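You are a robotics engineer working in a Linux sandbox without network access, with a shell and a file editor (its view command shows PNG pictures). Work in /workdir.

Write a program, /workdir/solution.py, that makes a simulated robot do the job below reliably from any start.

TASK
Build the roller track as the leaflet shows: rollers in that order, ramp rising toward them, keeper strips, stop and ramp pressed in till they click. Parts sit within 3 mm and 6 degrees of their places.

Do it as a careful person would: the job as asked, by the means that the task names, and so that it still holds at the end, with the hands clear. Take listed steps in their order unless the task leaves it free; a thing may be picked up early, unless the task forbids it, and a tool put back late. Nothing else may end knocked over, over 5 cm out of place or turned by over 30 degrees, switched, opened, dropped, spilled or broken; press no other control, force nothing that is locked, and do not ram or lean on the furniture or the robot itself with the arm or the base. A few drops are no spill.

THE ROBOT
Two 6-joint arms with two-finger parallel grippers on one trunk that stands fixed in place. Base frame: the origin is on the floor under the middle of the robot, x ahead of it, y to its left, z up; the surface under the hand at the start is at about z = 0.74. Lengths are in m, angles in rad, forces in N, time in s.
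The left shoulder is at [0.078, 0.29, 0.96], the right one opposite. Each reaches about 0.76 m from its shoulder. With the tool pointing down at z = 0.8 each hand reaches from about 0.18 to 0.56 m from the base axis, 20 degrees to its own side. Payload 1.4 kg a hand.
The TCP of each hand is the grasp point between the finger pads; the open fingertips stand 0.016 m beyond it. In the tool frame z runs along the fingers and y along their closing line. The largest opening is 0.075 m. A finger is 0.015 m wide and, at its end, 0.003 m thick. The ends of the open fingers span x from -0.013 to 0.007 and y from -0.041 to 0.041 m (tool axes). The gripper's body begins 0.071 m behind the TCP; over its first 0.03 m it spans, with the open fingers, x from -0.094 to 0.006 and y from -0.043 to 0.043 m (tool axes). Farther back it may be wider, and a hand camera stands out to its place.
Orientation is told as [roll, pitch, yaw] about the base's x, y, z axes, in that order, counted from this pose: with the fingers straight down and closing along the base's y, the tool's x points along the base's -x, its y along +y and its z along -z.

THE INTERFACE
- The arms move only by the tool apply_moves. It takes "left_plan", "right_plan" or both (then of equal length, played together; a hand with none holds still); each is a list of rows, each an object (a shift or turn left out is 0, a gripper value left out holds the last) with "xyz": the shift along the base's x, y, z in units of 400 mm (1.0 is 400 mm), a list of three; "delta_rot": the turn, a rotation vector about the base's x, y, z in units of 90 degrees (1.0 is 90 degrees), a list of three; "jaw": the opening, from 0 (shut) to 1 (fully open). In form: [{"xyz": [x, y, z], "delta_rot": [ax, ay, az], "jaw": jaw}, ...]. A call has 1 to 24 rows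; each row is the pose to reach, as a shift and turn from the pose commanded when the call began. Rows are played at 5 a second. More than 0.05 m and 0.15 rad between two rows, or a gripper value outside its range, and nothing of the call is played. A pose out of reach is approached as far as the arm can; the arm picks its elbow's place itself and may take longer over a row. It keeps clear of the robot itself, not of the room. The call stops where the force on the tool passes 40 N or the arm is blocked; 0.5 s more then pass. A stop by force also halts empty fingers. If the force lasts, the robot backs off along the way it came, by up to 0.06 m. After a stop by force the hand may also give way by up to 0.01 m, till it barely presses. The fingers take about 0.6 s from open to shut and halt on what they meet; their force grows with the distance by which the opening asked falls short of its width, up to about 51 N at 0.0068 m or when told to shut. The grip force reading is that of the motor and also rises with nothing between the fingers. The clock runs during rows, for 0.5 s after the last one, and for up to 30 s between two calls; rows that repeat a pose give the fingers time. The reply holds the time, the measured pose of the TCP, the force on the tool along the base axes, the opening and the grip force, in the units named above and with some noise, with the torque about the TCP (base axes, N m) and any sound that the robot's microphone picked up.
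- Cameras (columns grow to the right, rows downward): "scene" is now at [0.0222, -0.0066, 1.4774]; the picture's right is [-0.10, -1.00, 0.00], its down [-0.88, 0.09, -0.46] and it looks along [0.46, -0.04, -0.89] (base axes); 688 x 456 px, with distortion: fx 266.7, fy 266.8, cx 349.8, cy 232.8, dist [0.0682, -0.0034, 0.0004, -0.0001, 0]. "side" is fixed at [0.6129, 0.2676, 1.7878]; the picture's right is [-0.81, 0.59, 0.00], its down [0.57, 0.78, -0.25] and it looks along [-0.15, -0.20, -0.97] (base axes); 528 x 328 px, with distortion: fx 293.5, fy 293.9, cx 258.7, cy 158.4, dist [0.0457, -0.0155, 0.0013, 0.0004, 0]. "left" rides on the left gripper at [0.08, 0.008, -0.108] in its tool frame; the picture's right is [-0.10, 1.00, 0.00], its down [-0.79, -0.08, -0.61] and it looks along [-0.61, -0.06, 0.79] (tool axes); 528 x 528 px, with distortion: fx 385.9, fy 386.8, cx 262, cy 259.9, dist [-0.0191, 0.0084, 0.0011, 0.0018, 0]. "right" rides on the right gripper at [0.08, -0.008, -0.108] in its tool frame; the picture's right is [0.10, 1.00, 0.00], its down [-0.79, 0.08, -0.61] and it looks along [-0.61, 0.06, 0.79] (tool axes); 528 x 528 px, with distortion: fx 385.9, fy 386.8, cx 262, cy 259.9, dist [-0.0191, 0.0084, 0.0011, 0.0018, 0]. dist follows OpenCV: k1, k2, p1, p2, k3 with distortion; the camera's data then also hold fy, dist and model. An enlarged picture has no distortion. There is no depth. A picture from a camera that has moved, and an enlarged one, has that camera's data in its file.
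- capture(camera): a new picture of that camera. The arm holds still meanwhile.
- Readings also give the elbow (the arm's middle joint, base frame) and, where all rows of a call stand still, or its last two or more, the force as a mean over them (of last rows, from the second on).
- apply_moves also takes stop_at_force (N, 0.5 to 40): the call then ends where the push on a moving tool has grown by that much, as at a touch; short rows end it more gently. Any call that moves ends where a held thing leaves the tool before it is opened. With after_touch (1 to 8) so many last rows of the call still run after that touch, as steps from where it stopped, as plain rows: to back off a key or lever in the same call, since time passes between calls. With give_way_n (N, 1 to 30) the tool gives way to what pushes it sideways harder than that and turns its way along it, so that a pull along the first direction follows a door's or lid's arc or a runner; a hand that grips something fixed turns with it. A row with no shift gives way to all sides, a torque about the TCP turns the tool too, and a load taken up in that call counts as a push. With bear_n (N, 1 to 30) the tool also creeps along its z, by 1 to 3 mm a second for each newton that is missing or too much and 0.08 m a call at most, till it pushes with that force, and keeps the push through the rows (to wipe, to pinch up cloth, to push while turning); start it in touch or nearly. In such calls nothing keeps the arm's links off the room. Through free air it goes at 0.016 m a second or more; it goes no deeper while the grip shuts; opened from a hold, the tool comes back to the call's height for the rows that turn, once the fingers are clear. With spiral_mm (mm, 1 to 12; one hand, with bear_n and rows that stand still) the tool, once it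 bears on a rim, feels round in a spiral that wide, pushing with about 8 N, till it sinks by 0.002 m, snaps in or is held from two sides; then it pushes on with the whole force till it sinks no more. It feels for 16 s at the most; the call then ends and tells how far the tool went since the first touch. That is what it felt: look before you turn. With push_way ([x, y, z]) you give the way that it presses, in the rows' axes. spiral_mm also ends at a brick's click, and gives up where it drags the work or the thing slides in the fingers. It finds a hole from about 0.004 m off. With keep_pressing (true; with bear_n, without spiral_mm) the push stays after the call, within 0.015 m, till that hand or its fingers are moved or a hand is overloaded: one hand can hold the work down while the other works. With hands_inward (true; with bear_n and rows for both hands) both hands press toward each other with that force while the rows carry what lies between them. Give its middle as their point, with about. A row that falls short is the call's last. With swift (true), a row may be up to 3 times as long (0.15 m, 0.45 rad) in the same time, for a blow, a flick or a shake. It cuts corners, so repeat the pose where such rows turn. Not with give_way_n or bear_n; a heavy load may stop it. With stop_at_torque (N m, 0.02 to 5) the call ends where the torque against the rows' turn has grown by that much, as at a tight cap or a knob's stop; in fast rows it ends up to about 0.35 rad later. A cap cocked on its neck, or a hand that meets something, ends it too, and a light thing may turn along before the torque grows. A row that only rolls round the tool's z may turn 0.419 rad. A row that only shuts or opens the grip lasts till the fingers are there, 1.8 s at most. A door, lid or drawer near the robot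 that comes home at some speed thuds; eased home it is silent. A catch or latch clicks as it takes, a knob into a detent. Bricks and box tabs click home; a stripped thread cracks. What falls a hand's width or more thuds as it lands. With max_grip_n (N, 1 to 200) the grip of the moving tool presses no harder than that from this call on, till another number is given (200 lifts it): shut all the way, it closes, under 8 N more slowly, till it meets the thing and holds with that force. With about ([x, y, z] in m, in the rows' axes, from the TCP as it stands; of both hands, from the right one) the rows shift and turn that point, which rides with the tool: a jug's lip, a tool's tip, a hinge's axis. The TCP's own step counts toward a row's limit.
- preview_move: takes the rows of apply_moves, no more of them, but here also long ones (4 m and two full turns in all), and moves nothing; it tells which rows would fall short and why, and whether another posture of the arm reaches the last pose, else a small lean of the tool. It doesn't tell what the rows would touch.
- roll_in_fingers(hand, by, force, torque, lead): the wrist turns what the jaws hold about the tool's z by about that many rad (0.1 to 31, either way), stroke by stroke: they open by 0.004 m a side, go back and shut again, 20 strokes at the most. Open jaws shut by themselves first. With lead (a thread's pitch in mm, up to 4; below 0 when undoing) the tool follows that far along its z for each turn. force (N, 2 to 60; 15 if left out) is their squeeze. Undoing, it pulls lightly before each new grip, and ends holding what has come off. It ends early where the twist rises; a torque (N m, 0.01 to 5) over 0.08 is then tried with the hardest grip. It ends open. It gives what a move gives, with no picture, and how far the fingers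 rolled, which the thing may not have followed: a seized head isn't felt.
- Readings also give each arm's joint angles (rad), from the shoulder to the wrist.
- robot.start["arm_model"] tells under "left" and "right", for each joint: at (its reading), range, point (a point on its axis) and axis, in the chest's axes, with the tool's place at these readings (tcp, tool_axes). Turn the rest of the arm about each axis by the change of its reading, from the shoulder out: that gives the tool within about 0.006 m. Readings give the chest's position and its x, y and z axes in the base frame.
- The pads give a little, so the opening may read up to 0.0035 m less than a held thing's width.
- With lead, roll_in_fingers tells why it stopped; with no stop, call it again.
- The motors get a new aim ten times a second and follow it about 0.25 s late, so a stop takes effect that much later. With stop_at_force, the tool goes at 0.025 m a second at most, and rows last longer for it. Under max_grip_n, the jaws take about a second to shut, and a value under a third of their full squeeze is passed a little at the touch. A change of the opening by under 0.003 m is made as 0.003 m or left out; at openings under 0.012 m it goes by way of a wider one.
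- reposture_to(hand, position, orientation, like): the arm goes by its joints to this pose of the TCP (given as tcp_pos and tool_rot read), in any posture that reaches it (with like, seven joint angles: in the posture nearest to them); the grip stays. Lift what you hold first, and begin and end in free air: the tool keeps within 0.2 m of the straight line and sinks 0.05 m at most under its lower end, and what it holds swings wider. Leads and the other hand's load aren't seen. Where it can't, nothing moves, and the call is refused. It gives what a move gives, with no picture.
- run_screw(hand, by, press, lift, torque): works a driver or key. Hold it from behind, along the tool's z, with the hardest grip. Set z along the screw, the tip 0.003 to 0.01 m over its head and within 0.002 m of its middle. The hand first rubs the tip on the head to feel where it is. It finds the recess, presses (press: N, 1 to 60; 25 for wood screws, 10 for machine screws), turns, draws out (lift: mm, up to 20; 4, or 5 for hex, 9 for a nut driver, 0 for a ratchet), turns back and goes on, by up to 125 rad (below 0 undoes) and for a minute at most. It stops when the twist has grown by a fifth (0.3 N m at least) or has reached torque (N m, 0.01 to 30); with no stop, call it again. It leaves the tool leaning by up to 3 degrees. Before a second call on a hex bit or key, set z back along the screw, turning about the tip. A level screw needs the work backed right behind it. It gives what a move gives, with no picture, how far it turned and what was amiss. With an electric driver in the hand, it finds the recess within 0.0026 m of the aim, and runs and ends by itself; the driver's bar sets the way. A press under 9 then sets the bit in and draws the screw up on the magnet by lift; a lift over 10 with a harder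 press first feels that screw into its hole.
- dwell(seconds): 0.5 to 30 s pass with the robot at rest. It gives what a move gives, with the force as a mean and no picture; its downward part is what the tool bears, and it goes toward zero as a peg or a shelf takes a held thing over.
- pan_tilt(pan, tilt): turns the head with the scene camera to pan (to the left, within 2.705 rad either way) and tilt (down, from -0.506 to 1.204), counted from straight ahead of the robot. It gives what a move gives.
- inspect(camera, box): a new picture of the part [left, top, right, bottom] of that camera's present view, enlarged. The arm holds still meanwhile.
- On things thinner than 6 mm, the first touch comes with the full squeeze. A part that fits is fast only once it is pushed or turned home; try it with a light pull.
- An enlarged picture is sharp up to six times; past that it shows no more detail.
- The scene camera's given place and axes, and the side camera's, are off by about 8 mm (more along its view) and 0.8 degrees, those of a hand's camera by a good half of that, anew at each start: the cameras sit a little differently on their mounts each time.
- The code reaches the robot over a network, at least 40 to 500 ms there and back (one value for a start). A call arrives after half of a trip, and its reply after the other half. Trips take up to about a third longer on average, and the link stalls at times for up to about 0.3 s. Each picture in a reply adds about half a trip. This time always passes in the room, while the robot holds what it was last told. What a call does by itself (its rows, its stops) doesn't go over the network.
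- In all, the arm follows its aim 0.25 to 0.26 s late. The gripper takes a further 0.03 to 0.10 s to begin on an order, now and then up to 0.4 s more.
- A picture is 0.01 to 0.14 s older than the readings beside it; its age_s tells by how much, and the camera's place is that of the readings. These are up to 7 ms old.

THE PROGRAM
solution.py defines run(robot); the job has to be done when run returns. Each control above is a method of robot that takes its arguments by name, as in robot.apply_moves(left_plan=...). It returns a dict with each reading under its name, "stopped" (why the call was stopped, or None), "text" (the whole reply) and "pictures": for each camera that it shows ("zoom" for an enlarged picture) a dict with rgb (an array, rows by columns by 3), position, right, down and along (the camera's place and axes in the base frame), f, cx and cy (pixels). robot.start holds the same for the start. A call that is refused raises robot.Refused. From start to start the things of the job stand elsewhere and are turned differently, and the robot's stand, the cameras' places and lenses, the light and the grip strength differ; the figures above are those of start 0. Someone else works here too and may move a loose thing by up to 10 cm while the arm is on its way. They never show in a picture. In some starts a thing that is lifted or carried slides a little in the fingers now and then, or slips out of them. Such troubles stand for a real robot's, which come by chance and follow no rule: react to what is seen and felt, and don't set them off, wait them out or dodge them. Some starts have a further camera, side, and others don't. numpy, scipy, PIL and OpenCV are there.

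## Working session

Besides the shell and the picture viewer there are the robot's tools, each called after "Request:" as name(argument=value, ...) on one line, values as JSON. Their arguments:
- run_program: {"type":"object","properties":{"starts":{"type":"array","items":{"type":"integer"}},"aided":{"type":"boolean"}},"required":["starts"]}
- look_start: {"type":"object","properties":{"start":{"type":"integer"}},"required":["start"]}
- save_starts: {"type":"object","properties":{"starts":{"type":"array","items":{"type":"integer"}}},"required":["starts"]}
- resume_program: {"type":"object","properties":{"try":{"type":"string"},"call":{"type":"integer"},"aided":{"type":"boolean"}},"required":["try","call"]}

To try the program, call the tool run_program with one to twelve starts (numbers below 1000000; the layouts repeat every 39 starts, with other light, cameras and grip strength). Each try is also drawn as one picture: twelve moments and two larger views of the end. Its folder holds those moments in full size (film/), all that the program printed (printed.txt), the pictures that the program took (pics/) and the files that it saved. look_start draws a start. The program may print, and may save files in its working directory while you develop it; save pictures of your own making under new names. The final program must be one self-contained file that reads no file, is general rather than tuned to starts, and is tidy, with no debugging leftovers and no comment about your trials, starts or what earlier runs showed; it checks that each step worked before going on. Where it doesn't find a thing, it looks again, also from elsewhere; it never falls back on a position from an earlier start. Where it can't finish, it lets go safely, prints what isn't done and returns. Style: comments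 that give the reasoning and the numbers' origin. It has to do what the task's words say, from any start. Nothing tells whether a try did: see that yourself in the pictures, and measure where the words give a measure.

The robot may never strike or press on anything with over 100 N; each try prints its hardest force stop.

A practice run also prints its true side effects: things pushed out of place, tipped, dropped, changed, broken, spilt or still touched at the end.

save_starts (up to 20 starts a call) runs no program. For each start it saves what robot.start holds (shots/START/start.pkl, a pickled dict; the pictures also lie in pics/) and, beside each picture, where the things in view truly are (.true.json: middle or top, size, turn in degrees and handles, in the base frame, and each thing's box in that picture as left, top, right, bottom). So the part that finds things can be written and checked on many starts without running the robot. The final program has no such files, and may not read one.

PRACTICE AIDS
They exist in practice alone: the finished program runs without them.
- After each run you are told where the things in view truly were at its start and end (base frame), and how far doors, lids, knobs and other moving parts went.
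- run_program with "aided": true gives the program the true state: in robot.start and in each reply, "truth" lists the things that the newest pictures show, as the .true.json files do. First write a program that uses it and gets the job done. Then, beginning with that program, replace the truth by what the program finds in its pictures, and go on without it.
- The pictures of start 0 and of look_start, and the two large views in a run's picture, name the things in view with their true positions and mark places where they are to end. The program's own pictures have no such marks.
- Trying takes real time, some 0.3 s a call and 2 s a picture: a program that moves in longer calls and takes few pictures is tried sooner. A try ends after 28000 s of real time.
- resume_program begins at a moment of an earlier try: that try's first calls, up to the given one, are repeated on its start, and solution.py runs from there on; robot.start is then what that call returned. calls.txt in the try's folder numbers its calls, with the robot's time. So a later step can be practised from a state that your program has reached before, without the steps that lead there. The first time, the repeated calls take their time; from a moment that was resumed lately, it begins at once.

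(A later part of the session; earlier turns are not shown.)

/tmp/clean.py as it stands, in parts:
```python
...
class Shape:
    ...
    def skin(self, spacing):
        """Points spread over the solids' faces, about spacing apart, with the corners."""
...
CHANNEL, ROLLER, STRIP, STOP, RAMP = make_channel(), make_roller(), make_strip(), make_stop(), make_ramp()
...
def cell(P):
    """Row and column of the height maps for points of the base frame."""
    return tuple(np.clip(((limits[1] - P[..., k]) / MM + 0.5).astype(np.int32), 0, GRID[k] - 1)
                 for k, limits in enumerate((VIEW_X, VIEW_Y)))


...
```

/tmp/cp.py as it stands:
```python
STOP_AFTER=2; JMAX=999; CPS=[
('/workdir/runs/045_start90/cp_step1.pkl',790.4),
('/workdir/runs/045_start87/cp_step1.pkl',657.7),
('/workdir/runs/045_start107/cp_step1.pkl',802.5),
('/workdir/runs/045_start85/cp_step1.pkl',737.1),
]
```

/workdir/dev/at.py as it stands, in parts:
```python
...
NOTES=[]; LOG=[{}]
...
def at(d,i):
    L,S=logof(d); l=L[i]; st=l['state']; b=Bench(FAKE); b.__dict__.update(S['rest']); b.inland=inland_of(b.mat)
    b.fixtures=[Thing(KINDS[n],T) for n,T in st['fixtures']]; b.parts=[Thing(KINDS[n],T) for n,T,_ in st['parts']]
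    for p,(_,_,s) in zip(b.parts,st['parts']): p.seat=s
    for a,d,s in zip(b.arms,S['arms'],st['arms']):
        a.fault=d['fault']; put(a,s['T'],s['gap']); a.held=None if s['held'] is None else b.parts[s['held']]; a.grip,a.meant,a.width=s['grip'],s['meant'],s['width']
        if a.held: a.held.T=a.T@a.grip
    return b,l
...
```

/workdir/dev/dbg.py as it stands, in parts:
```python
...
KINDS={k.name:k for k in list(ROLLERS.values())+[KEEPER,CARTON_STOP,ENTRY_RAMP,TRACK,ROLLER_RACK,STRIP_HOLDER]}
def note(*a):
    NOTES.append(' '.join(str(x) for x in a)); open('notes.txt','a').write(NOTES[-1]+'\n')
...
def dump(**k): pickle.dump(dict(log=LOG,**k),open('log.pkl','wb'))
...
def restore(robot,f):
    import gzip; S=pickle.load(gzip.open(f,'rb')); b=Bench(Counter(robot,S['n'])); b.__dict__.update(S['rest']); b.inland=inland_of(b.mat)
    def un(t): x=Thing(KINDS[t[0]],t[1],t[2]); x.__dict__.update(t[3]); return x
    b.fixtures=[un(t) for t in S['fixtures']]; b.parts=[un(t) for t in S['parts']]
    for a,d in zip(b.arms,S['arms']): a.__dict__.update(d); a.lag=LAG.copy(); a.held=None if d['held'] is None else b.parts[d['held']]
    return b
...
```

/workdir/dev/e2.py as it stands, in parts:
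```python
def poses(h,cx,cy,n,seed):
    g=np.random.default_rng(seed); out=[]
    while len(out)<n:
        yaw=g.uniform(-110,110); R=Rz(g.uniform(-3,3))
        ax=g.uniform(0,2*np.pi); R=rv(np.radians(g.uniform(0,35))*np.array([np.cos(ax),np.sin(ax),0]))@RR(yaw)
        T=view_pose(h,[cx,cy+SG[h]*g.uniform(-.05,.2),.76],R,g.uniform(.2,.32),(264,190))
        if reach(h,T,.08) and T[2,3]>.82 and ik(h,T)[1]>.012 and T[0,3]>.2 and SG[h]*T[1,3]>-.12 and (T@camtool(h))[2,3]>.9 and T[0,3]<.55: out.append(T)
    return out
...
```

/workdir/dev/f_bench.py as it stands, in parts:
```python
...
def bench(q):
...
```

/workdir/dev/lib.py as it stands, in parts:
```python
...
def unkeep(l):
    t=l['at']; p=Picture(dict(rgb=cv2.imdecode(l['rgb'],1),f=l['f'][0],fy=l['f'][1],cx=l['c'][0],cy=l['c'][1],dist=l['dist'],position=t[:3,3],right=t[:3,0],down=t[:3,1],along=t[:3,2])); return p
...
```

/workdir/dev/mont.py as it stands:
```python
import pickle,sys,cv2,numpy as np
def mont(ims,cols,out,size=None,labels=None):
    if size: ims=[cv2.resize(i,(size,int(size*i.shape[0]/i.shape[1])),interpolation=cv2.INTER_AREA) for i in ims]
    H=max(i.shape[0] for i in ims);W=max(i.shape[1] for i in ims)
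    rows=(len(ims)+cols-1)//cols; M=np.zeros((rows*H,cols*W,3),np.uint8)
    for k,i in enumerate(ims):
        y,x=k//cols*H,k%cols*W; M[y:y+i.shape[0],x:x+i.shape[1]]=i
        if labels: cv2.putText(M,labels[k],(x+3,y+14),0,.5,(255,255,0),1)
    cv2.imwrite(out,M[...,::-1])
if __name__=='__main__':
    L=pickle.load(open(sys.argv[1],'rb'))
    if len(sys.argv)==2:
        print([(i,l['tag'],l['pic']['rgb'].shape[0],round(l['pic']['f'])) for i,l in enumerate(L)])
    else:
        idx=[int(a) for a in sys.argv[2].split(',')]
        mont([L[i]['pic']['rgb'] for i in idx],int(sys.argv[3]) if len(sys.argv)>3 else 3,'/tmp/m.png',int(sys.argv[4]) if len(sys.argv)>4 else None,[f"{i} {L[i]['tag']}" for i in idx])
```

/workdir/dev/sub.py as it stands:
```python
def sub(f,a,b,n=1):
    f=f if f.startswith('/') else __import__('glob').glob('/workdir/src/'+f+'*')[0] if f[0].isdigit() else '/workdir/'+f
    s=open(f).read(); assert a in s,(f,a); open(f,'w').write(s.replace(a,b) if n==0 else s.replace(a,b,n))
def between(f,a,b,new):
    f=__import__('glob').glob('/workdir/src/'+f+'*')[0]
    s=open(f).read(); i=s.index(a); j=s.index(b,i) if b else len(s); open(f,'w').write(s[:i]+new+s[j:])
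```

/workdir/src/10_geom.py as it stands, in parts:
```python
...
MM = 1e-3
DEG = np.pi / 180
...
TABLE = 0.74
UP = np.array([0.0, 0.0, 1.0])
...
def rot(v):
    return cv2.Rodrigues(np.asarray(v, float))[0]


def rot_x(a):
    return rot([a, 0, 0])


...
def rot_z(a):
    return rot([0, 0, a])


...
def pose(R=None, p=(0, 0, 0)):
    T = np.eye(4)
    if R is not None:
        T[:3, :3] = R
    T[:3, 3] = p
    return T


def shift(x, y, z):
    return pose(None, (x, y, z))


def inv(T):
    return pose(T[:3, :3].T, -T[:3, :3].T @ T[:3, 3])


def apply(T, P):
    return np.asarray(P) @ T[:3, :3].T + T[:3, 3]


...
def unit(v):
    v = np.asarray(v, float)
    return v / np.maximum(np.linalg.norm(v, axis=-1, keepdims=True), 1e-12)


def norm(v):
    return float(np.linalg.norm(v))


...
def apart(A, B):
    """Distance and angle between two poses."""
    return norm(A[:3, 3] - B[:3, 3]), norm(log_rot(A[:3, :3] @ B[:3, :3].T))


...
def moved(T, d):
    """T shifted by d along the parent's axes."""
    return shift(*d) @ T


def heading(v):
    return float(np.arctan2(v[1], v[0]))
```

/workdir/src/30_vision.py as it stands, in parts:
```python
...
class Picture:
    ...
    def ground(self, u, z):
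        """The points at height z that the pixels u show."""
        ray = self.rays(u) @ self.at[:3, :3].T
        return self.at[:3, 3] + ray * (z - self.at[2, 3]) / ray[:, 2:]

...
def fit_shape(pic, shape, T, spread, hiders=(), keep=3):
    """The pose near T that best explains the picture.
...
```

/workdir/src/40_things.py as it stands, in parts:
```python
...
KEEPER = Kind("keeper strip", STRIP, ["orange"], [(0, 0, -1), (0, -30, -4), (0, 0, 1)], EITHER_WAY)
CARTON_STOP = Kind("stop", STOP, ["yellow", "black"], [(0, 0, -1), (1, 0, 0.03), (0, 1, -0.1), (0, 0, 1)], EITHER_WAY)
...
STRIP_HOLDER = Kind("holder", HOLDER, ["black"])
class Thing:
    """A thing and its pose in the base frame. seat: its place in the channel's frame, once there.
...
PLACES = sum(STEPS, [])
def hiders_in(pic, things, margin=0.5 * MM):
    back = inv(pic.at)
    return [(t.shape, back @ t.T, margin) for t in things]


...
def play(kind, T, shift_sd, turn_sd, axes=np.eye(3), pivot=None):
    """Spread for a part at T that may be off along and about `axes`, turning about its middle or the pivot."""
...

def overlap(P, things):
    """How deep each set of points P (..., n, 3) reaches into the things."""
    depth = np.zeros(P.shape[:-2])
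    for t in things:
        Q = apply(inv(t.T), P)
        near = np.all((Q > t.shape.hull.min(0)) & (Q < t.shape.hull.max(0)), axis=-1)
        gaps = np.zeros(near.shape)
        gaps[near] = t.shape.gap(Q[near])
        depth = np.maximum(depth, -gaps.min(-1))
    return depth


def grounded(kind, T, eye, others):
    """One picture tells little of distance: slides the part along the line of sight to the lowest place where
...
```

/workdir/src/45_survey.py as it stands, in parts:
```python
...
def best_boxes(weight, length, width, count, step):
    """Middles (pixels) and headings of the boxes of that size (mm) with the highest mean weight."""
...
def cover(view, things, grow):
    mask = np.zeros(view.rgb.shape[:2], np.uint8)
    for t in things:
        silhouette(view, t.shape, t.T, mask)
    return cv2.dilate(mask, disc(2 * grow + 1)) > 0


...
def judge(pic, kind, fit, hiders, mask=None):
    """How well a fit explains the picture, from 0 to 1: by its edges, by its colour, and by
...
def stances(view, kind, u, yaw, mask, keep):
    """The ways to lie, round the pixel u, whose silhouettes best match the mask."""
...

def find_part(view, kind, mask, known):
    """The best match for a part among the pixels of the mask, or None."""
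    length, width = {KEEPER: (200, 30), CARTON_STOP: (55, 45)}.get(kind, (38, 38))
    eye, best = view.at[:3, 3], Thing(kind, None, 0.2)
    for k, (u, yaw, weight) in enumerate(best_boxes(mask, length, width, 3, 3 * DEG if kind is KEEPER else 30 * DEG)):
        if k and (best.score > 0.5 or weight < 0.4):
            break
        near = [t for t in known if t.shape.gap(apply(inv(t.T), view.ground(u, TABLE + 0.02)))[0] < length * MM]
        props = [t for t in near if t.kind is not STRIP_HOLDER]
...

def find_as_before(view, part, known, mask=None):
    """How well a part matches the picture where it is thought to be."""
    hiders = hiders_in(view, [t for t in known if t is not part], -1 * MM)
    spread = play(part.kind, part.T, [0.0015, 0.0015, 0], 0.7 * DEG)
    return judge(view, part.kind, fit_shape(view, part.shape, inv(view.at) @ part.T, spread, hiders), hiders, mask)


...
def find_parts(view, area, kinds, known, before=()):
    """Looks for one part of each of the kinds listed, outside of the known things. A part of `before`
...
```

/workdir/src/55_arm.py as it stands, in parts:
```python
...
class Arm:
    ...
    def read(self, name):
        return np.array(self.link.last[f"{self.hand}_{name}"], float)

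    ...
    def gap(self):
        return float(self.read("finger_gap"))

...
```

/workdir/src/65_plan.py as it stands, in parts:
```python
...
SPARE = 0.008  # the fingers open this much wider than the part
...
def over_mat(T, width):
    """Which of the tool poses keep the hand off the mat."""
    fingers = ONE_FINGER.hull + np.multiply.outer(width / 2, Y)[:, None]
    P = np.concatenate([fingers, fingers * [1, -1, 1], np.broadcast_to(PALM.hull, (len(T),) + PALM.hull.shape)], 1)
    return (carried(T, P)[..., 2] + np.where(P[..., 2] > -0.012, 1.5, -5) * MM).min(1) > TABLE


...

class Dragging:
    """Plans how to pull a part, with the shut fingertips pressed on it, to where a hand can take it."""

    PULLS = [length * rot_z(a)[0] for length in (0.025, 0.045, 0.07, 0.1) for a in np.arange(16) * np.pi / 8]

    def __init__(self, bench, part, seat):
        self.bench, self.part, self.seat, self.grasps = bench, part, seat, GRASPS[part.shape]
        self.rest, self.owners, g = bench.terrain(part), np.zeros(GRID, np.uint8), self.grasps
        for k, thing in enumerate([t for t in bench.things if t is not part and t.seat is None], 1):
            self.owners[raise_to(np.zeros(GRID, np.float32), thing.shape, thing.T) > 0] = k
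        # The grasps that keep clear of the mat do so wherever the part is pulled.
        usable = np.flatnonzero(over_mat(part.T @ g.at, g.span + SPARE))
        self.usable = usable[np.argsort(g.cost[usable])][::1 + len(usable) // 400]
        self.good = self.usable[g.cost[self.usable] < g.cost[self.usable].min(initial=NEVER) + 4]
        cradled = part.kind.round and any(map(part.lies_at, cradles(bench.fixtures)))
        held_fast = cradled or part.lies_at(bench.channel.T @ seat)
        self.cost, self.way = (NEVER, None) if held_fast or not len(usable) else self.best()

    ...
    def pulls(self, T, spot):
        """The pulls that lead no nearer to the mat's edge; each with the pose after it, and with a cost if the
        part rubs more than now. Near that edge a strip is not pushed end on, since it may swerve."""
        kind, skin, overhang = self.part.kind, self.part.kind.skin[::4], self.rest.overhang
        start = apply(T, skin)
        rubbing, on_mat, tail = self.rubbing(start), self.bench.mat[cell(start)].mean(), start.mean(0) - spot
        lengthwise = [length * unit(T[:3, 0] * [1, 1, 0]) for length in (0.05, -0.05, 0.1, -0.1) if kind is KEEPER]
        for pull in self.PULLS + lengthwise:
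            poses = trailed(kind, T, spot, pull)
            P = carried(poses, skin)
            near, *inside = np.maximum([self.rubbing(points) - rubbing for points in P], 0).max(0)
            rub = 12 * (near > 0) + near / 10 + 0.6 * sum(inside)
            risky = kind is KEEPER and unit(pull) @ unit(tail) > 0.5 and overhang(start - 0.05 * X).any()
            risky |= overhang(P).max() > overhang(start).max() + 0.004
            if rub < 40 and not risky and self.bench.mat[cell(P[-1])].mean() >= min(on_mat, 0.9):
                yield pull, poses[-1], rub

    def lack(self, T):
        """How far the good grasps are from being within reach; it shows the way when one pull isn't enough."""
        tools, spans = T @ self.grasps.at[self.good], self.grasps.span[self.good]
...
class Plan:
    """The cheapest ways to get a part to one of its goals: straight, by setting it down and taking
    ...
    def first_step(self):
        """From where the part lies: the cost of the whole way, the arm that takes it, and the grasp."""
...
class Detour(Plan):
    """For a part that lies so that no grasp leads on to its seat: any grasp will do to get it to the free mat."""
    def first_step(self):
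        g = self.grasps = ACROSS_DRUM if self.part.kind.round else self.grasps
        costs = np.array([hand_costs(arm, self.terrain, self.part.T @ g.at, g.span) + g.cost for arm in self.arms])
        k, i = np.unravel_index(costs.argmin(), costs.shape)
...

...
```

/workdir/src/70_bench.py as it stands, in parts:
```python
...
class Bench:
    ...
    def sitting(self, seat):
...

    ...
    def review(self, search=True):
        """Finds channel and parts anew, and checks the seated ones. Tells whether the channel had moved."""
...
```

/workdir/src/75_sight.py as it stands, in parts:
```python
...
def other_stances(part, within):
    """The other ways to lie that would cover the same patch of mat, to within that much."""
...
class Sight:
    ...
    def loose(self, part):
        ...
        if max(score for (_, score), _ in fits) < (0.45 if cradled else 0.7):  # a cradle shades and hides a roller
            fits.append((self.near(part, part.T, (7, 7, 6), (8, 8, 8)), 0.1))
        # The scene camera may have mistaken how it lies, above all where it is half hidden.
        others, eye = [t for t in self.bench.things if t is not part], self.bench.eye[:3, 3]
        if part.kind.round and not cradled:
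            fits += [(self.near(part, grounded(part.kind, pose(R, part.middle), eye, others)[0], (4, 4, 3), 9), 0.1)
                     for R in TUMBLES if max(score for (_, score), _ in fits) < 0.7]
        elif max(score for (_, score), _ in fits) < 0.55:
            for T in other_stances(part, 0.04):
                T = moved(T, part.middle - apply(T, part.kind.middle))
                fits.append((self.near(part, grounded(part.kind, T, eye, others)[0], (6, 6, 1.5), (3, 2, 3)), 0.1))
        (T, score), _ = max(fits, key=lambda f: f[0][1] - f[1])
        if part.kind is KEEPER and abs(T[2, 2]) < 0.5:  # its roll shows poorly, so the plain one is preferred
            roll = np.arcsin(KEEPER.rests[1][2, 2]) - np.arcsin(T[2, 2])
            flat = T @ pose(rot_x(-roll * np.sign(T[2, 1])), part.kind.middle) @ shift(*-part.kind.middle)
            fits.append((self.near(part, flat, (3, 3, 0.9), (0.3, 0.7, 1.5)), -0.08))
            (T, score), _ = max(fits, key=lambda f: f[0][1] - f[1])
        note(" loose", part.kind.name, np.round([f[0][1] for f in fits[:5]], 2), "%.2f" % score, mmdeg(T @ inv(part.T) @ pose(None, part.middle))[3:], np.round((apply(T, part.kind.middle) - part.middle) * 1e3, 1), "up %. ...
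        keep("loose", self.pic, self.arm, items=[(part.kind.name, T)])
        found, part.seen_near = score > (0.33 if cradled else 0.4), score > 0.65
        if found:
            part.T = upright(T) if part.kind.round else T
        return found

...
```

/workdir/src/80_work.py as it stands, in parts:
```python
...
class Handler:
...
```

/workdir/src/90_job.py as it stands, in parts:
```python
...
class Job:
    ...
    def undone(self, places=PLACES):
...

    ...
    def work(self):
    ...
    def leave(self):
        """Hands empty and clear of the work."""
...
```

```bash
cd /workdir; cat > /tmp/e.py <<'E'
exec(open('/workdir/dev/sub.py').read())
sub('40','''def overlap(P, things):''','''def rolled(T, rise=np.arcsin(KEEPER.rests[1][2, 2])):
    """A strip's pose after it has rolled till the way from its web to its head rises by that angle, or lies flat."""
    turn = (np.arcsin(np.clip(T[2, 2], -1, 1)) - rise) * np.copysign(1, T[2, 1])
    return T @ pose(rot_x(turn), KEEPER.middle) @ shift(*-KEEPER.middle)


def leanings(kind, T):
    """The ways in which a strip that would lie flat at T may lean on something instead, with its web or its head."""
    return [rolled(T, rise * DEG) for rise in (-50, -25, 30, 50) if kind is KEEPER and abs(T[2, 2]) < 0.3]


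def overlap(P, things):''')
between('45','def find_part(view','def find_as_before','''def fit_lying(view, kind, T, loose, mask, near):
    """The part that best matches the picture near the pose T. loose: how far it may be tipped from that."""
    hiders, axes = hiders_in(view, near, -1 * MM), rot_z(heading(T[:3, 0]))
    turns = np.array([6, 1.5, 0] if kind is KEEPER else [7, 7, 0]) * loose + [0, 0, 3]
    spread = play(kind, T, [0.004, 0.004, 0], turns * DEG, axes)
    fit = fit_shape(view, kind.shape, inv(view.at) @ T, spread, hiders, keep=2)
    lain, flaw = grounded(kind, view.at @ fit.T, view.at[:3, 3], near)
    fit = fit_shape(view, kind.shape, inv(view.at) @ lain, spread * [0.4, 0.4, 0, 0.2, 0.2, 0.2], hiders, 2)
    # In doubt, the plain way to lie is the likelier one.
    doubt = 0.03 * loose + 0.1 * (lain[2, 2] < -0.9) + 5 * flaw
    return Thing(kind, view.at @ fit.T, judge(view, kind, fit, hiders, mask) - doubt)


def find_part(view, kind, mask, known):
    """The best match for a part among the pixels of the mask, or None."""
    length, width = {KEEPER: (200, 30), CARTON_STOP: (55, 45)}.get(kind, (38, 38))
    eye, found = view.at[:3, 3], [Thing(kind, None, 0.2)]
    for k, (u, yaw, weight) in enumerate(best_boxes(mask, length, width, 3, 3 * DEG if kind is KEEPER else 30 * DEG)):
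        if k and (max(t.score for t in found) > 0.5 or weight < 0.4):
            break
        near = [t for t in known if t.shape.gap(apply(inv(t.T), view.ground(u, TABLE + 0.02)))[0] < length * MM]
        props = [t for t in near if t.kind is not STRIP_HOLDER]
        # A strip may lie half hidden behind them; there the colour counts neither for it nor against it.
        hidden = 0.45 * cover(view, props, 1) * (kind is KEEPER)
        ways = stances(view, kind, u, yaw, np.maximum(mask, hidden), 8)
        # Next to other things it may lie on them, tipped; and a fallen strip may be propped up at one end or edge.
        found += [fit_lying(view, kind, T, loose, mask, near) for T in ways for loose in (0.1, 1.0)[:1 + bool(near)]]
        propped = []
        if kind is KEEPER and overlap(apply(ways[0], kind.skin[::2]), props) > 0:
            for T, pitch in product(ways, (-17, -12, -7, 7, 12, 17)):
                middle, across = apply(T, kind.middle), rot_z(heading(T[:3, 0]))[:, 1]
                propped.append(pose(rot(across * pitch * DEG), middle) @ shift(*-middle) @ T)
        if max(t.score for t in found) < 0.7:
            propped += [T for way in ways if overlap(apply(way, kind.skin[::2]), near) > 0 for T in leanings(kind, way)]
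        found += [fit_lying(view, kind, grounded(kind, T, eye, near)[0], 1.3, mask, near) for T in propped]
    best = max(found, key=lambda t: t.score)
    return None if best.T is None else best


''')
sub('75','''            for T in other_stances(part, 0.04):
                T = moved(T, part.middle - apply(T, part.kind.middle))
                fits.append((self.near(part, grounded(part.kind, T, eye, others)[0], (6, 6, 1.5), (3, 2, 3)), 0.1))
''','''            ways = other_stances(part, 0.04)
            for T in ways + [T for way in [part.T] + ways for T in leanings(part.kind, way)]:
                T = moved(T, part.middle - apply(T, part.kind.middle))
                fits.append((self.near(part, grounded(part.kind, T, eye, others)[0], (6, 6, 1.5), (5, 2, 3)), 0.1))
''')
sub('75','''            roll = np.arcsin(KEEPER.rests[1][2, 2]) - np.arcsin(T[2, 2])
            flat = T @ pose(rot_x(-roll * np.sign(T[2, 1])), part.kind.middle) @ shift(*-part.kind.middle)
            fits.append((self.near(part, flat, (3, 3, 0.9), (0.3, 0.7, 1.5)), -0.08))
''','''            fits.append((self.near(part, rolled(T), (3, 3, 0.9), (0.3, 0.7, 1.5)), -0.08))
''')
E
cp -r src /tmp/src_c; python3 /tmp/e.py; grep -n "rolled" src/*; cat dev/lib.py | head -20
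cat > /tmp/t1.py <<'E'
exec(open('/workdir/dev/at.py').read())
import time
d='runs/055_start3028'
for idx in (91,92,95):
    b,l=at(d,idx); v=unkeep(l); t=time.time()
    for p in find_parts(v,b.area,[KEEPER],b.fixtures+b.seated):
        print(idx,'%.2f'%p.score,np.round(p.middle,4),'tilt %.0f'%(np.arccos(p.T[2,2])/DEG),np.round(p.T[:3,2],2),time.time()-t)
E
python3 /tmp/t1.py
```

```text
src/40_things.py:148:def rolled(T, rise=np.arcsin(KEEPER.rests[1][2, 2])):
src/40_things.py:149:    """A strip's pose after it has rolled till the way from its web to its head rises by that angle, or lies flat."""
src/40_things.py:156:    return [rolled(T, rise * DEG) for rise in (-50, -25, 30, 50) if kind is KEEPER and abs(T[2, 2]) < 0.3]
src/75_sight.py:90:            fits.append((self.near(part, rolled(T), (3, 3, 0.9), (0.3, 0.7, 1.5)), -0.08))
src/80_work.py:230:            rolled = pose(rot_x(-out * (roll if high < 30 else min(roll, 0)) * DEG), HEAD) @ shift(*-HEAD)
src/80_work.py:231:            strip = channel @ slanted(seat, back, beside, high, lean, *turns) @ rolled @ pose(seat[:3, :3])
import glob,pickle,sys,json
sys.path.insert(0,'/workdir/dev')
for _f in sorted(glob.glob('/workdir/src/*.py')): exec(compile(open(_f).read(),_f,'exec'))
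from mont import mont
np.set_printoptions(precision=4,suppress=True,linewidth=170)
def overlay(pic,items,hiders=(),scale=1,gam=1.,step=5):
    im=cv2.resize((255*(pic.rgb/255.)**gam).astype(np.uint8),None,fx=scale,fy=scale,interpolation=cv2.INTER_CUBIC)
    for k,(sh,T) in enumerate(items):
        P,D,w,_=outline(pic,sh,T,hiders,step/scale)
        for u in pic.project(apply(T,P)):
            u=(u+.5)*scale-.5; cv2.circle(im,(int(round(u[0]*8)),int(round(u[1]*8))),5,[(255,0,255),(0,255,0),(0,255,255)][k%3],-1,cv2.LINE_AA,3)
    return im
def loadpic(f):
    p=json.load(open(f+'.json')); p['rgb']=cv2.imread(f+'.png')[...,::-1].copy(); return p
def lastrun(s): return sorted(glob.glob(f'/workdir/runs/*_start{s}'))[-1]
def unkeep(l):
    t=l['at']; p=Picture(dict(rgb=cv2.imdecode(l['rgb'],1),f=l['f'][0],fy=l['f'][1],cx=l['c'][0],cy=l['c'][1],dist=l['dist'],position=t[:3,3],right=t[:3,0],down=t[:3,1],along=t[:3,2])); return p
KINDS={k.name:k for k in list(ROLLERS.values())+[KEEPER,CARTON_STOP,ENTRY_RAMP,TRACK,ROLLER_RACK,STRIP_HOLDER]}
91 0.85 [0.567  0.0846 0.7557] tilt 118 [ 0.89 -0.02 -0.46] 2.3444325923919678
92 0.85 [0.5671 0.0846 0.7556] tilt 118 [ 0.89 -0.02 -0.46] 2.2174510955810547
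95 0.85 [0.5671 0.0846 0.7556] tilt 118 [ 0.89 -0.02 -0.46] 2.194422721862793
```

```bash
cd /workdir; cat > /tmp/e.py <<'E'
exec(open('/workdir/dev/sub.py').read())
sub('45','(lain[2, 2] < -0.9)','(lain[2, 2] < -0.8)')
sub('80','            rolled = pose(rot_x(-out','            swung = pose(rot_x(-out')
sub('80','@ rolled @ pose(seat','@ swung @ pose(seat')
sub('65','''class Dragging:''','''def fallen(kind, T):
    """The pose that a part at T ends in when it is disturbed: a strip that leans or stands on its head falls flat."""
    if kind is not KEEPER or T[2, 2] > 0.97 or apart(T, rolled(T))[1] < 15 * DEG:
        return T
    return moved(rolled(T), UP * (TABLE - apply(rolled(T), STRIP.hull)[:, 2].min()))


class Dragging:''')
sub('65','usable = np.flatnonzero(over_mat(part.T @ g.at, g.span + SPARE))','usable = np.flatnonzero(over_mat(fallen(part.kind, part.T) @ g.at, g.span + SPARE))')
sub('65','''            if rub < 40 and not risky and self.bench.mat[cell(P[-1])].mean() >= min(on_mat, 0.9):
                yield pull, poses[-1], rub
''','''            if rub < 40 and not risky and self.bench.mat[cell(P[-1])].mean() >= min(on_mat, 0.9):
                # It is a pull across it that makes a strip fall.
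                end = fallen(kind, poses[-1])
                yield pull, end, rub + 10 * (end[2, 2] != T[2, 2]) * abs(unit(pull) @ T[:3, 0])
''')
E
python3 /tmp/e.py
cat > /tmp/t1.py <<'E'
exec(open('/workdir/dev/at.py').read())
import time
d='runs/055_start3028'
for mode in (0,1):
    b,l=at(d,92); v=unkeep(l); t=time.time()
    p=[p for p in b.parts if p.kind is KEEPER and p.seat is None][0]
    if mode: p.T=find_parts(v,b.area,[KEEPER],b.fixtures+b.seated)[0].T
    seat=[s for k,s in PLACES if k is KEEPER and not b.sitting(s)][0]
    print('plan',Plan(b,p,seat).first_step()[0],'detour',Detour(b,p,seat).first_step()[0])
    D=Dragging(b,p,seat); print(D.cost,len(D.usable),NOTES,time.time()-t); NOTES.clear()
    a,T,pull,end=D.way; print(a.hand,T[:3,3],T[:3,2],pull,apply(end,KEEPER.middle),end[:3,2])
E
python3 /tmp/t1.py
```

```text
plan 1000.0 detour 1002.6082991811165
4.211727484447929 338 [' drag depth 0 101 4.2'] 12.112998962402344
left [0.5674 0.1742 0.7955] [ 0.3362  0.0629 -0.9397] [0.025 0.    0.   ] [0.5791 0.0857 0.7453] [ 0.9769 -0.1678  0.1321]
plan 1000.0 detour 1000.0
3.94661018539672 346 [' drag depth 0 89 3.9'] 7.296331882476807
left [0.5634 0.1744 0.7789] [ 0.3363  0.0624 -0.9397] [0.025 0.    0.   ] [0.5804 0.085  0.7458] [ 0.9775 -0.1645  0.1321]
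```

```bash
cd /workdir; cat src/55_arm.py; cat dev/x_multi.py; cat dev/build.sh
```

```text
# ---------------------------------------------------------------- an arm

# The hand cameras as the pictures' data place them on the tool.
MOUNTS = {"left": pose(rot([-0.4963, -0.5476, 1.6021]), [0.08, 0.0077, -0.107]),
          "right": pose(rot([-0.5335, -0.4839, 1.4159]), [0.08, -0.0079, -0.1075])}
# What may be off between readings and truth, as standard deviations: the shoulder's place and
# turn, the joints' zeros, their give under load (rad per N m, about GIVE), the camera's mount.
GIVE = np.array([0, 0.001, 0.002, 0.01, 0.015, 0.005])
ARM_DOUBT = np.r_[np.array([12, 8, 6]) * MM, np.array([0.8, 1.2, 0.8]) * DEG,
                  np.array([0.7, 1.3, 1.3, 3.5, 2, 2.5]) * DEG, 0.5 * GIVE + 0.0007,
                  np.array([2.3, 2.3, 5.4]) * MM, [0.45 * DEG] * 3]
LAG = np.array([0.005, 0.012, 0.010, 0.007, 0.007, 0.007])  # rad by which friction holds each joint back
STIFFNESS = np.array([78, 76, 72, 13, 10, 10])  # N m for each rad between aim and reading, from the force readings
RUN_UP = 0.025  # a fine move ends by sinking this far
ROUND_TIP = np.array([[0.02, 0, TIP], [-0.02, 0, TIP], [0, 0.02, TIP], [0, -0.02, TIP]])


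class Trouble(Exception):
    """A step didn't go as planned."""


class Link:
    """The robot, and its newest readings."""

    def __init__(self, robot):
        self.robot, self.last = robot, robot.start
        self.snaps = self.pops = 0  # how many parts were heard going home, and coming out again

    def call(self, control, **arguments):
        try:
            self.last = getattr(self.robot, control)(**arguments)
        except self.robot.Refused as refusal:
            raise Trouble(refusal) from refusal
        heard = " ".join(line for line in self.last["text"].splitlines() if "heard" in line)
        self.snaps += heard.count("snap") + heard.count("click")
        self.pops += heard.count("pop")
        return self.last

    def picture(self, camera):
        return Picture(self.robot.capture(camera=camera)["pictures"][camera])

    def enlarged(self, camera, part):
        return Picture(self.robot.inspect(camera=camera, box=[int(b) for b in part])["pictures"]["zoom"])


class Arm:
    """Poses named T are true ones, in the frame of the survey; q and aim are as the robot counts them."""

    def __init__(self, link, hand):
        self.link, self.hand = link, hand
        self.aim = self.reading
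        self.fault = np.zeros(len(ARM_DOUBT))
        self.doubt = np.diag(ARM_DOUBT ** 2)
        self.lag, self.side, self.runs = LAG.copy(), np.ones(6), 0  # of the approaches at the present place
        self.retreat = None  # while the hand is at the other one: its way out, and the fingers' opening for that
        self.shunned = []  # poses at which something went wrong
        self.adrift = False  # a stop has reset the aim, to a pose that is only roughly known
        self.shoulder = shift(0.06, 0.3 * SIDE[hand], 0.96)
        self.held = self.width = None  # the part in the fingers, and its width there
        self.grip = self.meant = None  # its pose in the tool's frame: as last seen, and as it was meant

    def read(self, name):
        return np.array(self.link.last[f"{self.hand}_{name}"], float)

    @property
    def reading(self):
        roll, pitch, yaw = self.read("tool_rot")
        return pose(rot_z(yaw) @ rot_y(pitch) @ rot_x(roll) @ DOWN, self.read("tcp_pos"))

    @property
    def q(self):
        return joint_angles(self.hand, self.reading)[0]

    @property
    def gap(self):
        return float(self.read("finger_gap"))

    @property
    def base(self):
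        return self.shoulder @ motion(self.fault[:6]) @ inv(self.shoulder)

    @property
    def mount(self):
        return MOUNTS[self.hand] @ motion(self.fault[18:])

    @property
    def T(self):
        return self.tool_at(self.q)

    def bend(self, q):
        """By how much the links' angles differ from the motors'."""
        return self.fault[6:12] + (GIVE + self.fault[12:18]) * gravity_torques(self.hand, q)

    def tool_at(self, q):
        return self.base @ chain(self.hand, q + self.bend(q))[0]

    def angles_for(self, T):
        links = joint_angles(self.hand, inv(self.base) @ T)[0]
        return links - self.bend(links - self.bend(links))

    def leeway(self, T, gap=FULL_GAP):
        """How far (rad) the poses T (..., 4, 4) keep the arm from its joints' ends, from full stretch
        and from the robot's body; 0.1 m counts as 1 rad there."""
        shape, T = T.shape[:-2], T.reshape(-1, 4, 4)
        links, slack = joint_angles(self.hand, inv(self.base) @ T)
        q = links - self.bend(np.array([0, 1.0, 1.0, 0.9, 1.57, 0]))
        straight = np.minimum(q[:, 2], links[:, 2]) - np.arctan2(0.06, 0.245) - WORKING_BEND
        straight = np.where(straight > 0, straight, 4 * (slack - 0.008))
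        leeway = np.minimum(np.minimum(q - Q_LOW, Q_HIGH - q).min(1), straight)
        # The body must be clear of the hand where it truly is, and where the robot takes it to be.
        i = np.flatnonzero((T[:, 0, 3] < 0.4) & (leeway > -0.2))
        if len(i):
            rooms = [body_room(self.hand, at, q[i], np.broadcast_to(gap, len(T))[i])
                     for at in (T[i], tool_poses(self.hand, q[i]))]
            leeway[i] = np.minimum(leeway[i], 10 * (np.minimum(rooms[0] + 0.004, rooms[1]) - 0.003))
        return leeway.reshape(shape)

    def camera_slopes(self, q):
        """The camera's pose, and its small motions (own frame) by each fault and by each joint."""
        T, P, A = chain(self.hand, q + self.bend(q))
        camera = T @ self.mount
        joints = adjoint(inv(camera)) @ np.vstack([np.cross(P, A).T, A.T])
        camera = self.base @ camera
        base = adjoint(inv(camera) @ self.base @ self.shoulder)
        return camera, np.hstack([base, joints, joints * gravity_torques(self.hand, q), np.eye(6)]), joints

    def look(self):
        """A picture of the hand's camera, placed by the arm's model."""
        pic = self.link.picture(self.hand)
        pic.at = self.T @ self.mount
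        return pic

    def within_reach(self, T):
        """The pose near T that keeps each joint off its ends; a row out of reach would cut the call short."""
        return chain(self.hand, np.clip(joint_angles(self.hand, T)[0], Q_LOW + 0.02, Q_HIGH - 0.02))[0]

    def play(self, aims, jaw=None, may_stop=False, **options):
        """Goes through the aims, with rows put in where two lie too far apart for one step."""
        aims, rows = [self.within_reach(T) for T in aims], []
        for a, b in zip([self.aim] + aims, aims):
            far, turn = apart(a, b)
            n = int(max(far / 0.04, turn / 0.13)) + 1
            rows += [self.within_reach(blend(a, b, (i + 1) / n)) for i in range(n)]
        while rows:
            now, rows = rows[:20], rows[20:]
            plan = [{"xyz": list((T - self.aim)[:3, 3] / 0.4),
                     "delta_rot": list(log_rot(T[:3, :3] @ self.aim[:3, :3].T) / (np.pi / 2))} for T in now]
            if jaw is not None:
                for row in plan:
                    row["jaw"] = float(np.clip(jaw / FULL_GAP, 0, 1))
            reply = self.link.call("apply_moves", **{self.hand + "_plan": plan}, **options)
            self.aim = now[-1]
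            if reply["stopped"] or "out of reach" in reply["text"]:
                self.aim, self.adrift = self.reading, True
                if not may_stop:
                    raise Trouble(reply["stopped"] or "a pose is out of reach")
                break
            if self.eased_off():
                note("   eased off")
                self.aim, self.adrift = self.reading, True
                break

    def eased_off(self):
        """An overloaded arm eases off without a word. Neither its pose nor its load then fits the aim."""
        T, points, axes = chain(self.hand, self.q)
        loads = np.cross(axes, T[:3, 3] - points) @ self.read("ft_force") + axes @ self.read("torque")
        unbent = chain(self.hand, self.q - loads / STIFFNESS)[0]
        return min(apart(self.aim, T)[0], apart(self.aim, unbent)[0]) > 0.025 + 0.3 * apart(T, unbent)[0]

    def regain_aim(self):
        """Rows count from the commanded pose, which a stop leaves unknown; this control sets it outright."""
        here = self.reading
        self.link.call("reposture_to", hand=self.hand, position=list(self.read("tcp_pos")),
                       orientation=list(self.read("tool_rot")), like=list(self.read("joint angles")))
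        note(" regained", mmdeg(inv(here) @ self.reading))
        self.aim, self.adrift = here, False

    def aim_for(self, T, lead=0.0):
        return chain(self.hand, self.angles_for(T) + lead)[0]

    def fingers(self, gap, **options):
        self.play([self.aim] * 2, gap, **options)

    def nudge(self, d, steps=1, **options):
        """A straight move from the present aim."""
        self.play([moved(self.aim, np.multiply(d, (i + 1) / steps)) for i in range(steps)], **options)

    def way_to(self, goal, bulge):
        """Poses from here to the goal: the wrist swings round the shoulder, and its joints turn evenly."""
        ends = [inv(self.base) @ T for T in (self.T, goal)]
        wrists = [apply(T, -WRIST_TO_TCP) - self.shoulder[:3, 3] for T in ends]
        a, b = [np.r_[norm(w[:2]), heading(w), w[2], joint_angles(self.hand, T)[0]] for w, T in zip(wrists, ends)]
        n = int(max((apart(*ends)[0] + 2 * bulge) / 0.025, np.abs(b - a).max() / 0.08)) + 1
        way = []
        for t in np.linspace(0, 1, n + 1):
            out, swing, high, *q = a + (b - a) * t
            R, more = chain(self.hand, q)[0][:3, :3], bulge * np.sin(np.pi * t) ** 0.6
            wrist = self.shoulder[:3, 3] + rot_z(swing) @ [out + more, 0, high + more / 2]
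            way.append(self.base @ pose(R, wrist + R @ WRIST_TO_TCP))
        return way

    def travel(self, goal, terrain, clear=0.015, jaw=None):
        """Goes to the goal, no higher than keeps the hand and its load clear of everything."""
        gap = self.gap if jaw is None else jaw
        points = hand_points(max(self.gap, gap))[::2]
        # Reach permitting, there is room for a moving hand to sag by 12 mm, and for its load to swing by 17 degrees.
        sag = np.full(len(points), 0.012)
        if self.held:
            load = apply(self.grip, self.held.kind.skin[::3])
            points, sag = np.vstack([points, load]), np.r_[sag, 0.012 + 0.3 * np.linalg.norm(load, axis=1)]
        ways, clear = [], clear + 0.01 * self.adrift
        for share, bulge in product((1, 0.5, 0), (0, 0.04, 0.08, 0.13)):
            way = self.way_to(goal, bulge)
            lifts = [terrain.shortfall(apply(T, points) - np.outer(share * sag, UP)) + clear for T in way]
            heights = np.array(way)[:, 2, 3] + np.maximum(lifts, 0)
            heights = np.max([np.pad(heights, 2, "edge")[k:k + len(way)] for k in range(5)], axis=0)
            heights = np.minimum(np.maximum.accumulate(heights), np.maximum.accumulate(heights[::-1])[::-1])
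            way = [moved(T, (z - T[2, 3]) * UP) for T, z in zip(way, heights)]
            leeway = self.leeway(np.array(way[1:]), gap)
            cost = np.maximum(0.1 - leeway, 0).sum() + bulge + 1.5 * (1 - share) + 100 * (leeway.min() < -0.15)
            # A load comes no nearer to the mat's edge than it is at the way's ends.
            over = terrain.overhang(np.array(way) @ np.append(load.mean(0), 1)) if self.held else [0]
            over = max(over) - max(over[0], over[-1])
            ways.append((cost + 20 * over, way))
            if leeway.min() > 0.1 and over < 0.01:
                break
        cost, way = min(ways, key=lambda w: w[0])
        if cost > 100:
            raise Trouble("no way within reach")
        # The arm cuts corners, so it rests a row at the top of the lift and before sinking.
        aims = [self.aim_for(T) for T in way[:1] + way + way[-1:] + [goal]]
        self.lag, self.runs = np.clip(0.5 * (self.lag + LAG), 0, 2 * LAG), 0
        self.play(aims[:2])
        self.play(aims[2:], jaw)

    def miss(self, T, points, back=UP):
        """How far the worst of these points of the tool is off; along `back` it matters less."""
        miss = apply(T, points) - apply(self.T, points)
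        return float(np.linalg.norm(miss - 0.6 * np.outer(miss @ back, back), axis=1).max())

    def approach(self, T, back=UP, run=RUN_UP, onward=None):
        """Friction and play leave each joint on the side it came from. So every joint comes from a set side:
        the last stretch is straight, against `back`, or else it is in line with the move to the pose `onward`."""
        q, shares = self.angles_for(T), np.linspace(1, 0, int(run / 0.006) + 1)
        if onward is None:
            stretch = [self.angles_for(moved(T, share * run * back)) for share in shares]
        else:
            stretch = list(q + np.outer(0.6 * shares, q - self.angles_for(onward)))
        before = stretch[0]
        side = np.where(q - before < -0.002, -1, 1)
        self.side, self.runs = side, self.runs * (side == self.side).all()
        swing = before - self.side * np.maximum(4 * LAG - np.abs(q - before), 0)
        way = [before, swing, swing, (swing + before) / 2] + stretch + [q]
        self.play([chain(self.hand, a + self.side * self.lag)[0] for a in way])

    def learn(self, T):
        """Takes in what the last approach missed. The arm lands 0.4 mm off by chance, so the misses are averaged."""
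        if self.adrift:
            self.aim, self.adrift = chain(self.hand, self.q + self.side * self.lag)[0], False
        else:
            self.runs += 1
            self.lag = self.lag + self.side * (self.angles_for(T) - self.q) / min(self.runs + 0.4, 4)

    def settle(self, T, within=0.001, points=ROUND_TIP, back=UP, tries=5, onward=None):
        """Brings these points of the tool to where they lie with the tool at T."""
        for attempt in range(tries + self.adrift):
            self.approach(T, back, onward=onward)
            done = self.miss(T, points, back) < within * (1 + 0.15 * attempt) and not self.adrift
            self.learn(T)
            if done:
                break
        note("  settle", self.hand, attempt, np.round((T - self.T)[:3, 3] * 1e3, 1), "%.2f" % (apart(T, self.T)[1] / DEG))
        if apart(T, self.T)[0] > 0.018:
            raise Trouble("the hand doesn't get to its place")

    def trace(self, way, **options):
        """Goes on from the first of these poses, which the arm has approached, through the others.
        A joint that turns back has to take up its friction from the other side."""
        q = np.array([self.angles_for(T) for T in way])
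        leads = self.side * np.where(self.side * np.diff(q, axis=0) < 0, -0.8 * LAG, self.lag)
        aims = [chain(self.hand, a)[0] for a in q[1:] + leads]
        self.play(aims + aims[-1:], **options)

    def glide(self, start, end, step=0.006, **options):
        n = int(apart(start, end)[0] / step) + 1
        self.trace([blend(start, end, i / n) for i in range(n + 1)], **options)

    def bear(self, q, forces):
        """With the fingertips resting on something at the joint angles q, presses with these forces in turn.
        A plain lower aim would push sideways too, since the joints aren't equally soft."""
        T, points, axes = chain(self.hand, q)
        levers = np.cross(axes, apply(T, TIP * UP) - points)
        torques = np.array(forces) @ levers.T
        angles = q + torques * (1 / STIFFNESS + GIVE) + np.clip(torques / STIFFNESS, -LAG, LAG)
        self.play([chain(self.hand, a)[0] for a in [*angles, angles[-1]]], may_stop=True)
# resume from whichever checkpoint matches the robot's time
import glob,gzip
def run(robot):
    t0=time.time(); job=Job(robot)
    CP=min(CPS,key=lambda c:abs(c[1]-robot.start['time_s']))[0]; note('from',CP)
    job.bench=restore(robot,CP); job.handler=Handler(job.bench)
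    if STOP_AFTER is not None: del STEPS[STOP_AFTER+1:]
    try: job.work(); job.leave(); print([k.name for k,_ in job.undone()])
    except Exception: note(traceback.format_exc()); print('CRASH')
    finally: print('troubles',sum(n.startswith('TROUBLE') for n in NOTES),'real %.0f cpu %.0f'%(time.time()-t0,time.process_time())); dump()
#!/bin/bash
# build.sh [experiment.py]: src/* (+ experiment, which may redefine run) -> solution.py
cd /workdir; cat src/*.py > solution.py
for f in "$@"; do printf '\n\n' >> solution.py; cat $f >> solution.py; done
python3 -c "import ast;ast.parse(open('solution.py').read())"
```

```bash
cd /workdir; cat > dev/x_mid.py <<'E'
# resume at a kept overview: CP (last checkpoint) and MID=(dir, idx)
def run(robot):
    t0=time.time(); job=Job(robot); b=job.bench=restore(robot,CP); job.handler=Handler(b)
    st=pickle.load(open(MID[0]+'/log.pkl','rb'))['log'][MID[1]]['state']
    b.fixtures=[Thing(KINDS[n],T) for n,T in st['fixtures']]; b.parts=[]
    for n,T,s in st['parts']:
        p=Thing(KINDS[n],T); b.parts.append(p)
        if s is not None: p.seat=min((x for _,x in PLACES),key=lambda x:norm(x-s)); p.fast=not p.kind.round
    for a in b.arms: a.aim=a.reading; a.adrift=True
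    try:
        if REVIEW: b.parts=b.seated; b.review()
        job.work(); job.leave(); print([k.name for k,_ in job.undone()])
    except Exception: note(traceback.format_exc()); print('CRASH')
    finally: print('troubles',sum(n.startswith('TROUBLE') for n in NOTES),'real %.0f cpu %.0f'%(time.time()-t0,time.process_time())); dump()
E
echo "CP='/workdir/runs/055_start3028/cp_step1.pkl'; MID=('/workdir/runs/055_start3028',91); REVIEW=True" > /tmp/cp.py; dev/build.sh dev/dbg.py /tmp/cp.py dev/x_mid.py
```

```text
(no output)
```

Request:
resume_program(try="055_start3028", call=587, aided=true)

```text
start 3028: the program ran to its end; ended at 2651 s after 825 calls; force stops 0; side effects: none; picture: runs/056_start3028/film.png
truly, at the start (base frame, m): track channel middle [0.376, 0.018, 0.756], turned -88.0 degrees; plain roller middle [0.306, 0.335, 0.763], turned 0.0 degrees; brake roller middle [0.372, -0.335, 0.763], turned 0.0 degrees; plain roller middle [0.437, 0.335, 0.763], turned 0.0 degrees; plain roller middle [0.504, 0.335, 0.763], turned 0.0 degrees; brake roller middle [0.503, -0.335, 0.763], turned 0.0 degrees; plain roller middle [0.437, -0.335, 0.763], turned 0.0 degrees; plain roller middle [0.305, -0.335, 0.763], turned 0.0 degrees; entry roller middle [0.371, 0.335, 0.763], turned 0.0 degrees; keeper strip middle [0.277, 0.094, 0.745], turned 83.0 degrees; keeper strip middle [0.458, -0.147, 0.747], turned -89.0 degrees; keeper strip middle [0.586, -0.169, 0.747], turned 100.0 degrees; keeper strip middle [0.62, 0.094, 0.745], turned 100.0 degrees; carton stop middle [0.253, -0.225, 0.751], turned 21.0 degrees; entry ramp middle [0.218, 0.134, 0.755], turned -153.0 degrees
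truly, at the end (base frame, m): track channel middle [0.375, 0.018, 0.756], turned -88.0 degrees; plain roller middle [0.368, 0.199, 0.765], turned -88.0 degrees; brake roller middle [0.376, -0.008, 0.765], turned 92.0 degrees; plain roller middle [0.374, 0.043, 0.765], turned -88.0 degrees; plain roller middle [0.372, 0.095, 0.765], turned -88.0 degrees; brake roller middle [0.37, 0.148, 0.765], turned 92.0 degrees; plain roller middle [0.378, -0.06, 0.765], turned 92.0 degrees; plain roller middle [0.38, -0.112, 0.765], turned 92.0 degrees; entry roller middle [0.382, -0.164, 0.765], turned -88.0 degrees; keeper strip middle [0.407, -0.085, 0.762], turned 92.0 degrees; keeper strip middle [0.399, 0.122, 0.762], turned -88.0 degrees; keeper strip middle [0.344, 0.12, 0.762], turned -88.0 degrees; keeper strip middle [0.351, -0.087, 0.762], turned 92.0 degrees; carton stop middle [0.367, 0.243, 0.778], turned -88.0 degrees; entry ramp middle [0.383, -0.204, 0.764], turned -88.0 degrees
Setback: a pose is out of reach
Setback: no way to take the ramp
Setback: no way to take the ramp
Setback: no way to take the ramp
Setback: a pose is out of reach
Setback: no way to take the ramp
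Setback: no way to take the ramp
Setback: no way to take the ramp
Setback: a pose is out of reach
Setback: the pictures of the ramp disagree
Setback: no way to take the ramp
Setback: no way to take the ramp
Setback: no way to take the ramp
Setback: a pose is out of reach
Setback: no way to take the ramp
Setback: no way to take the ramp
Setback: no way to take the ramp
Setback: no way to take the ramp
Setback: a pose is out of reach
Setback: the pictures of the ramp disagree
Setback: the pictures of the ramp disagree
Setback: the pictures of the ramp disagree
Setback: the pictures of the ramp disagree
[]
troubles 23 real 1060 cpu 333
```

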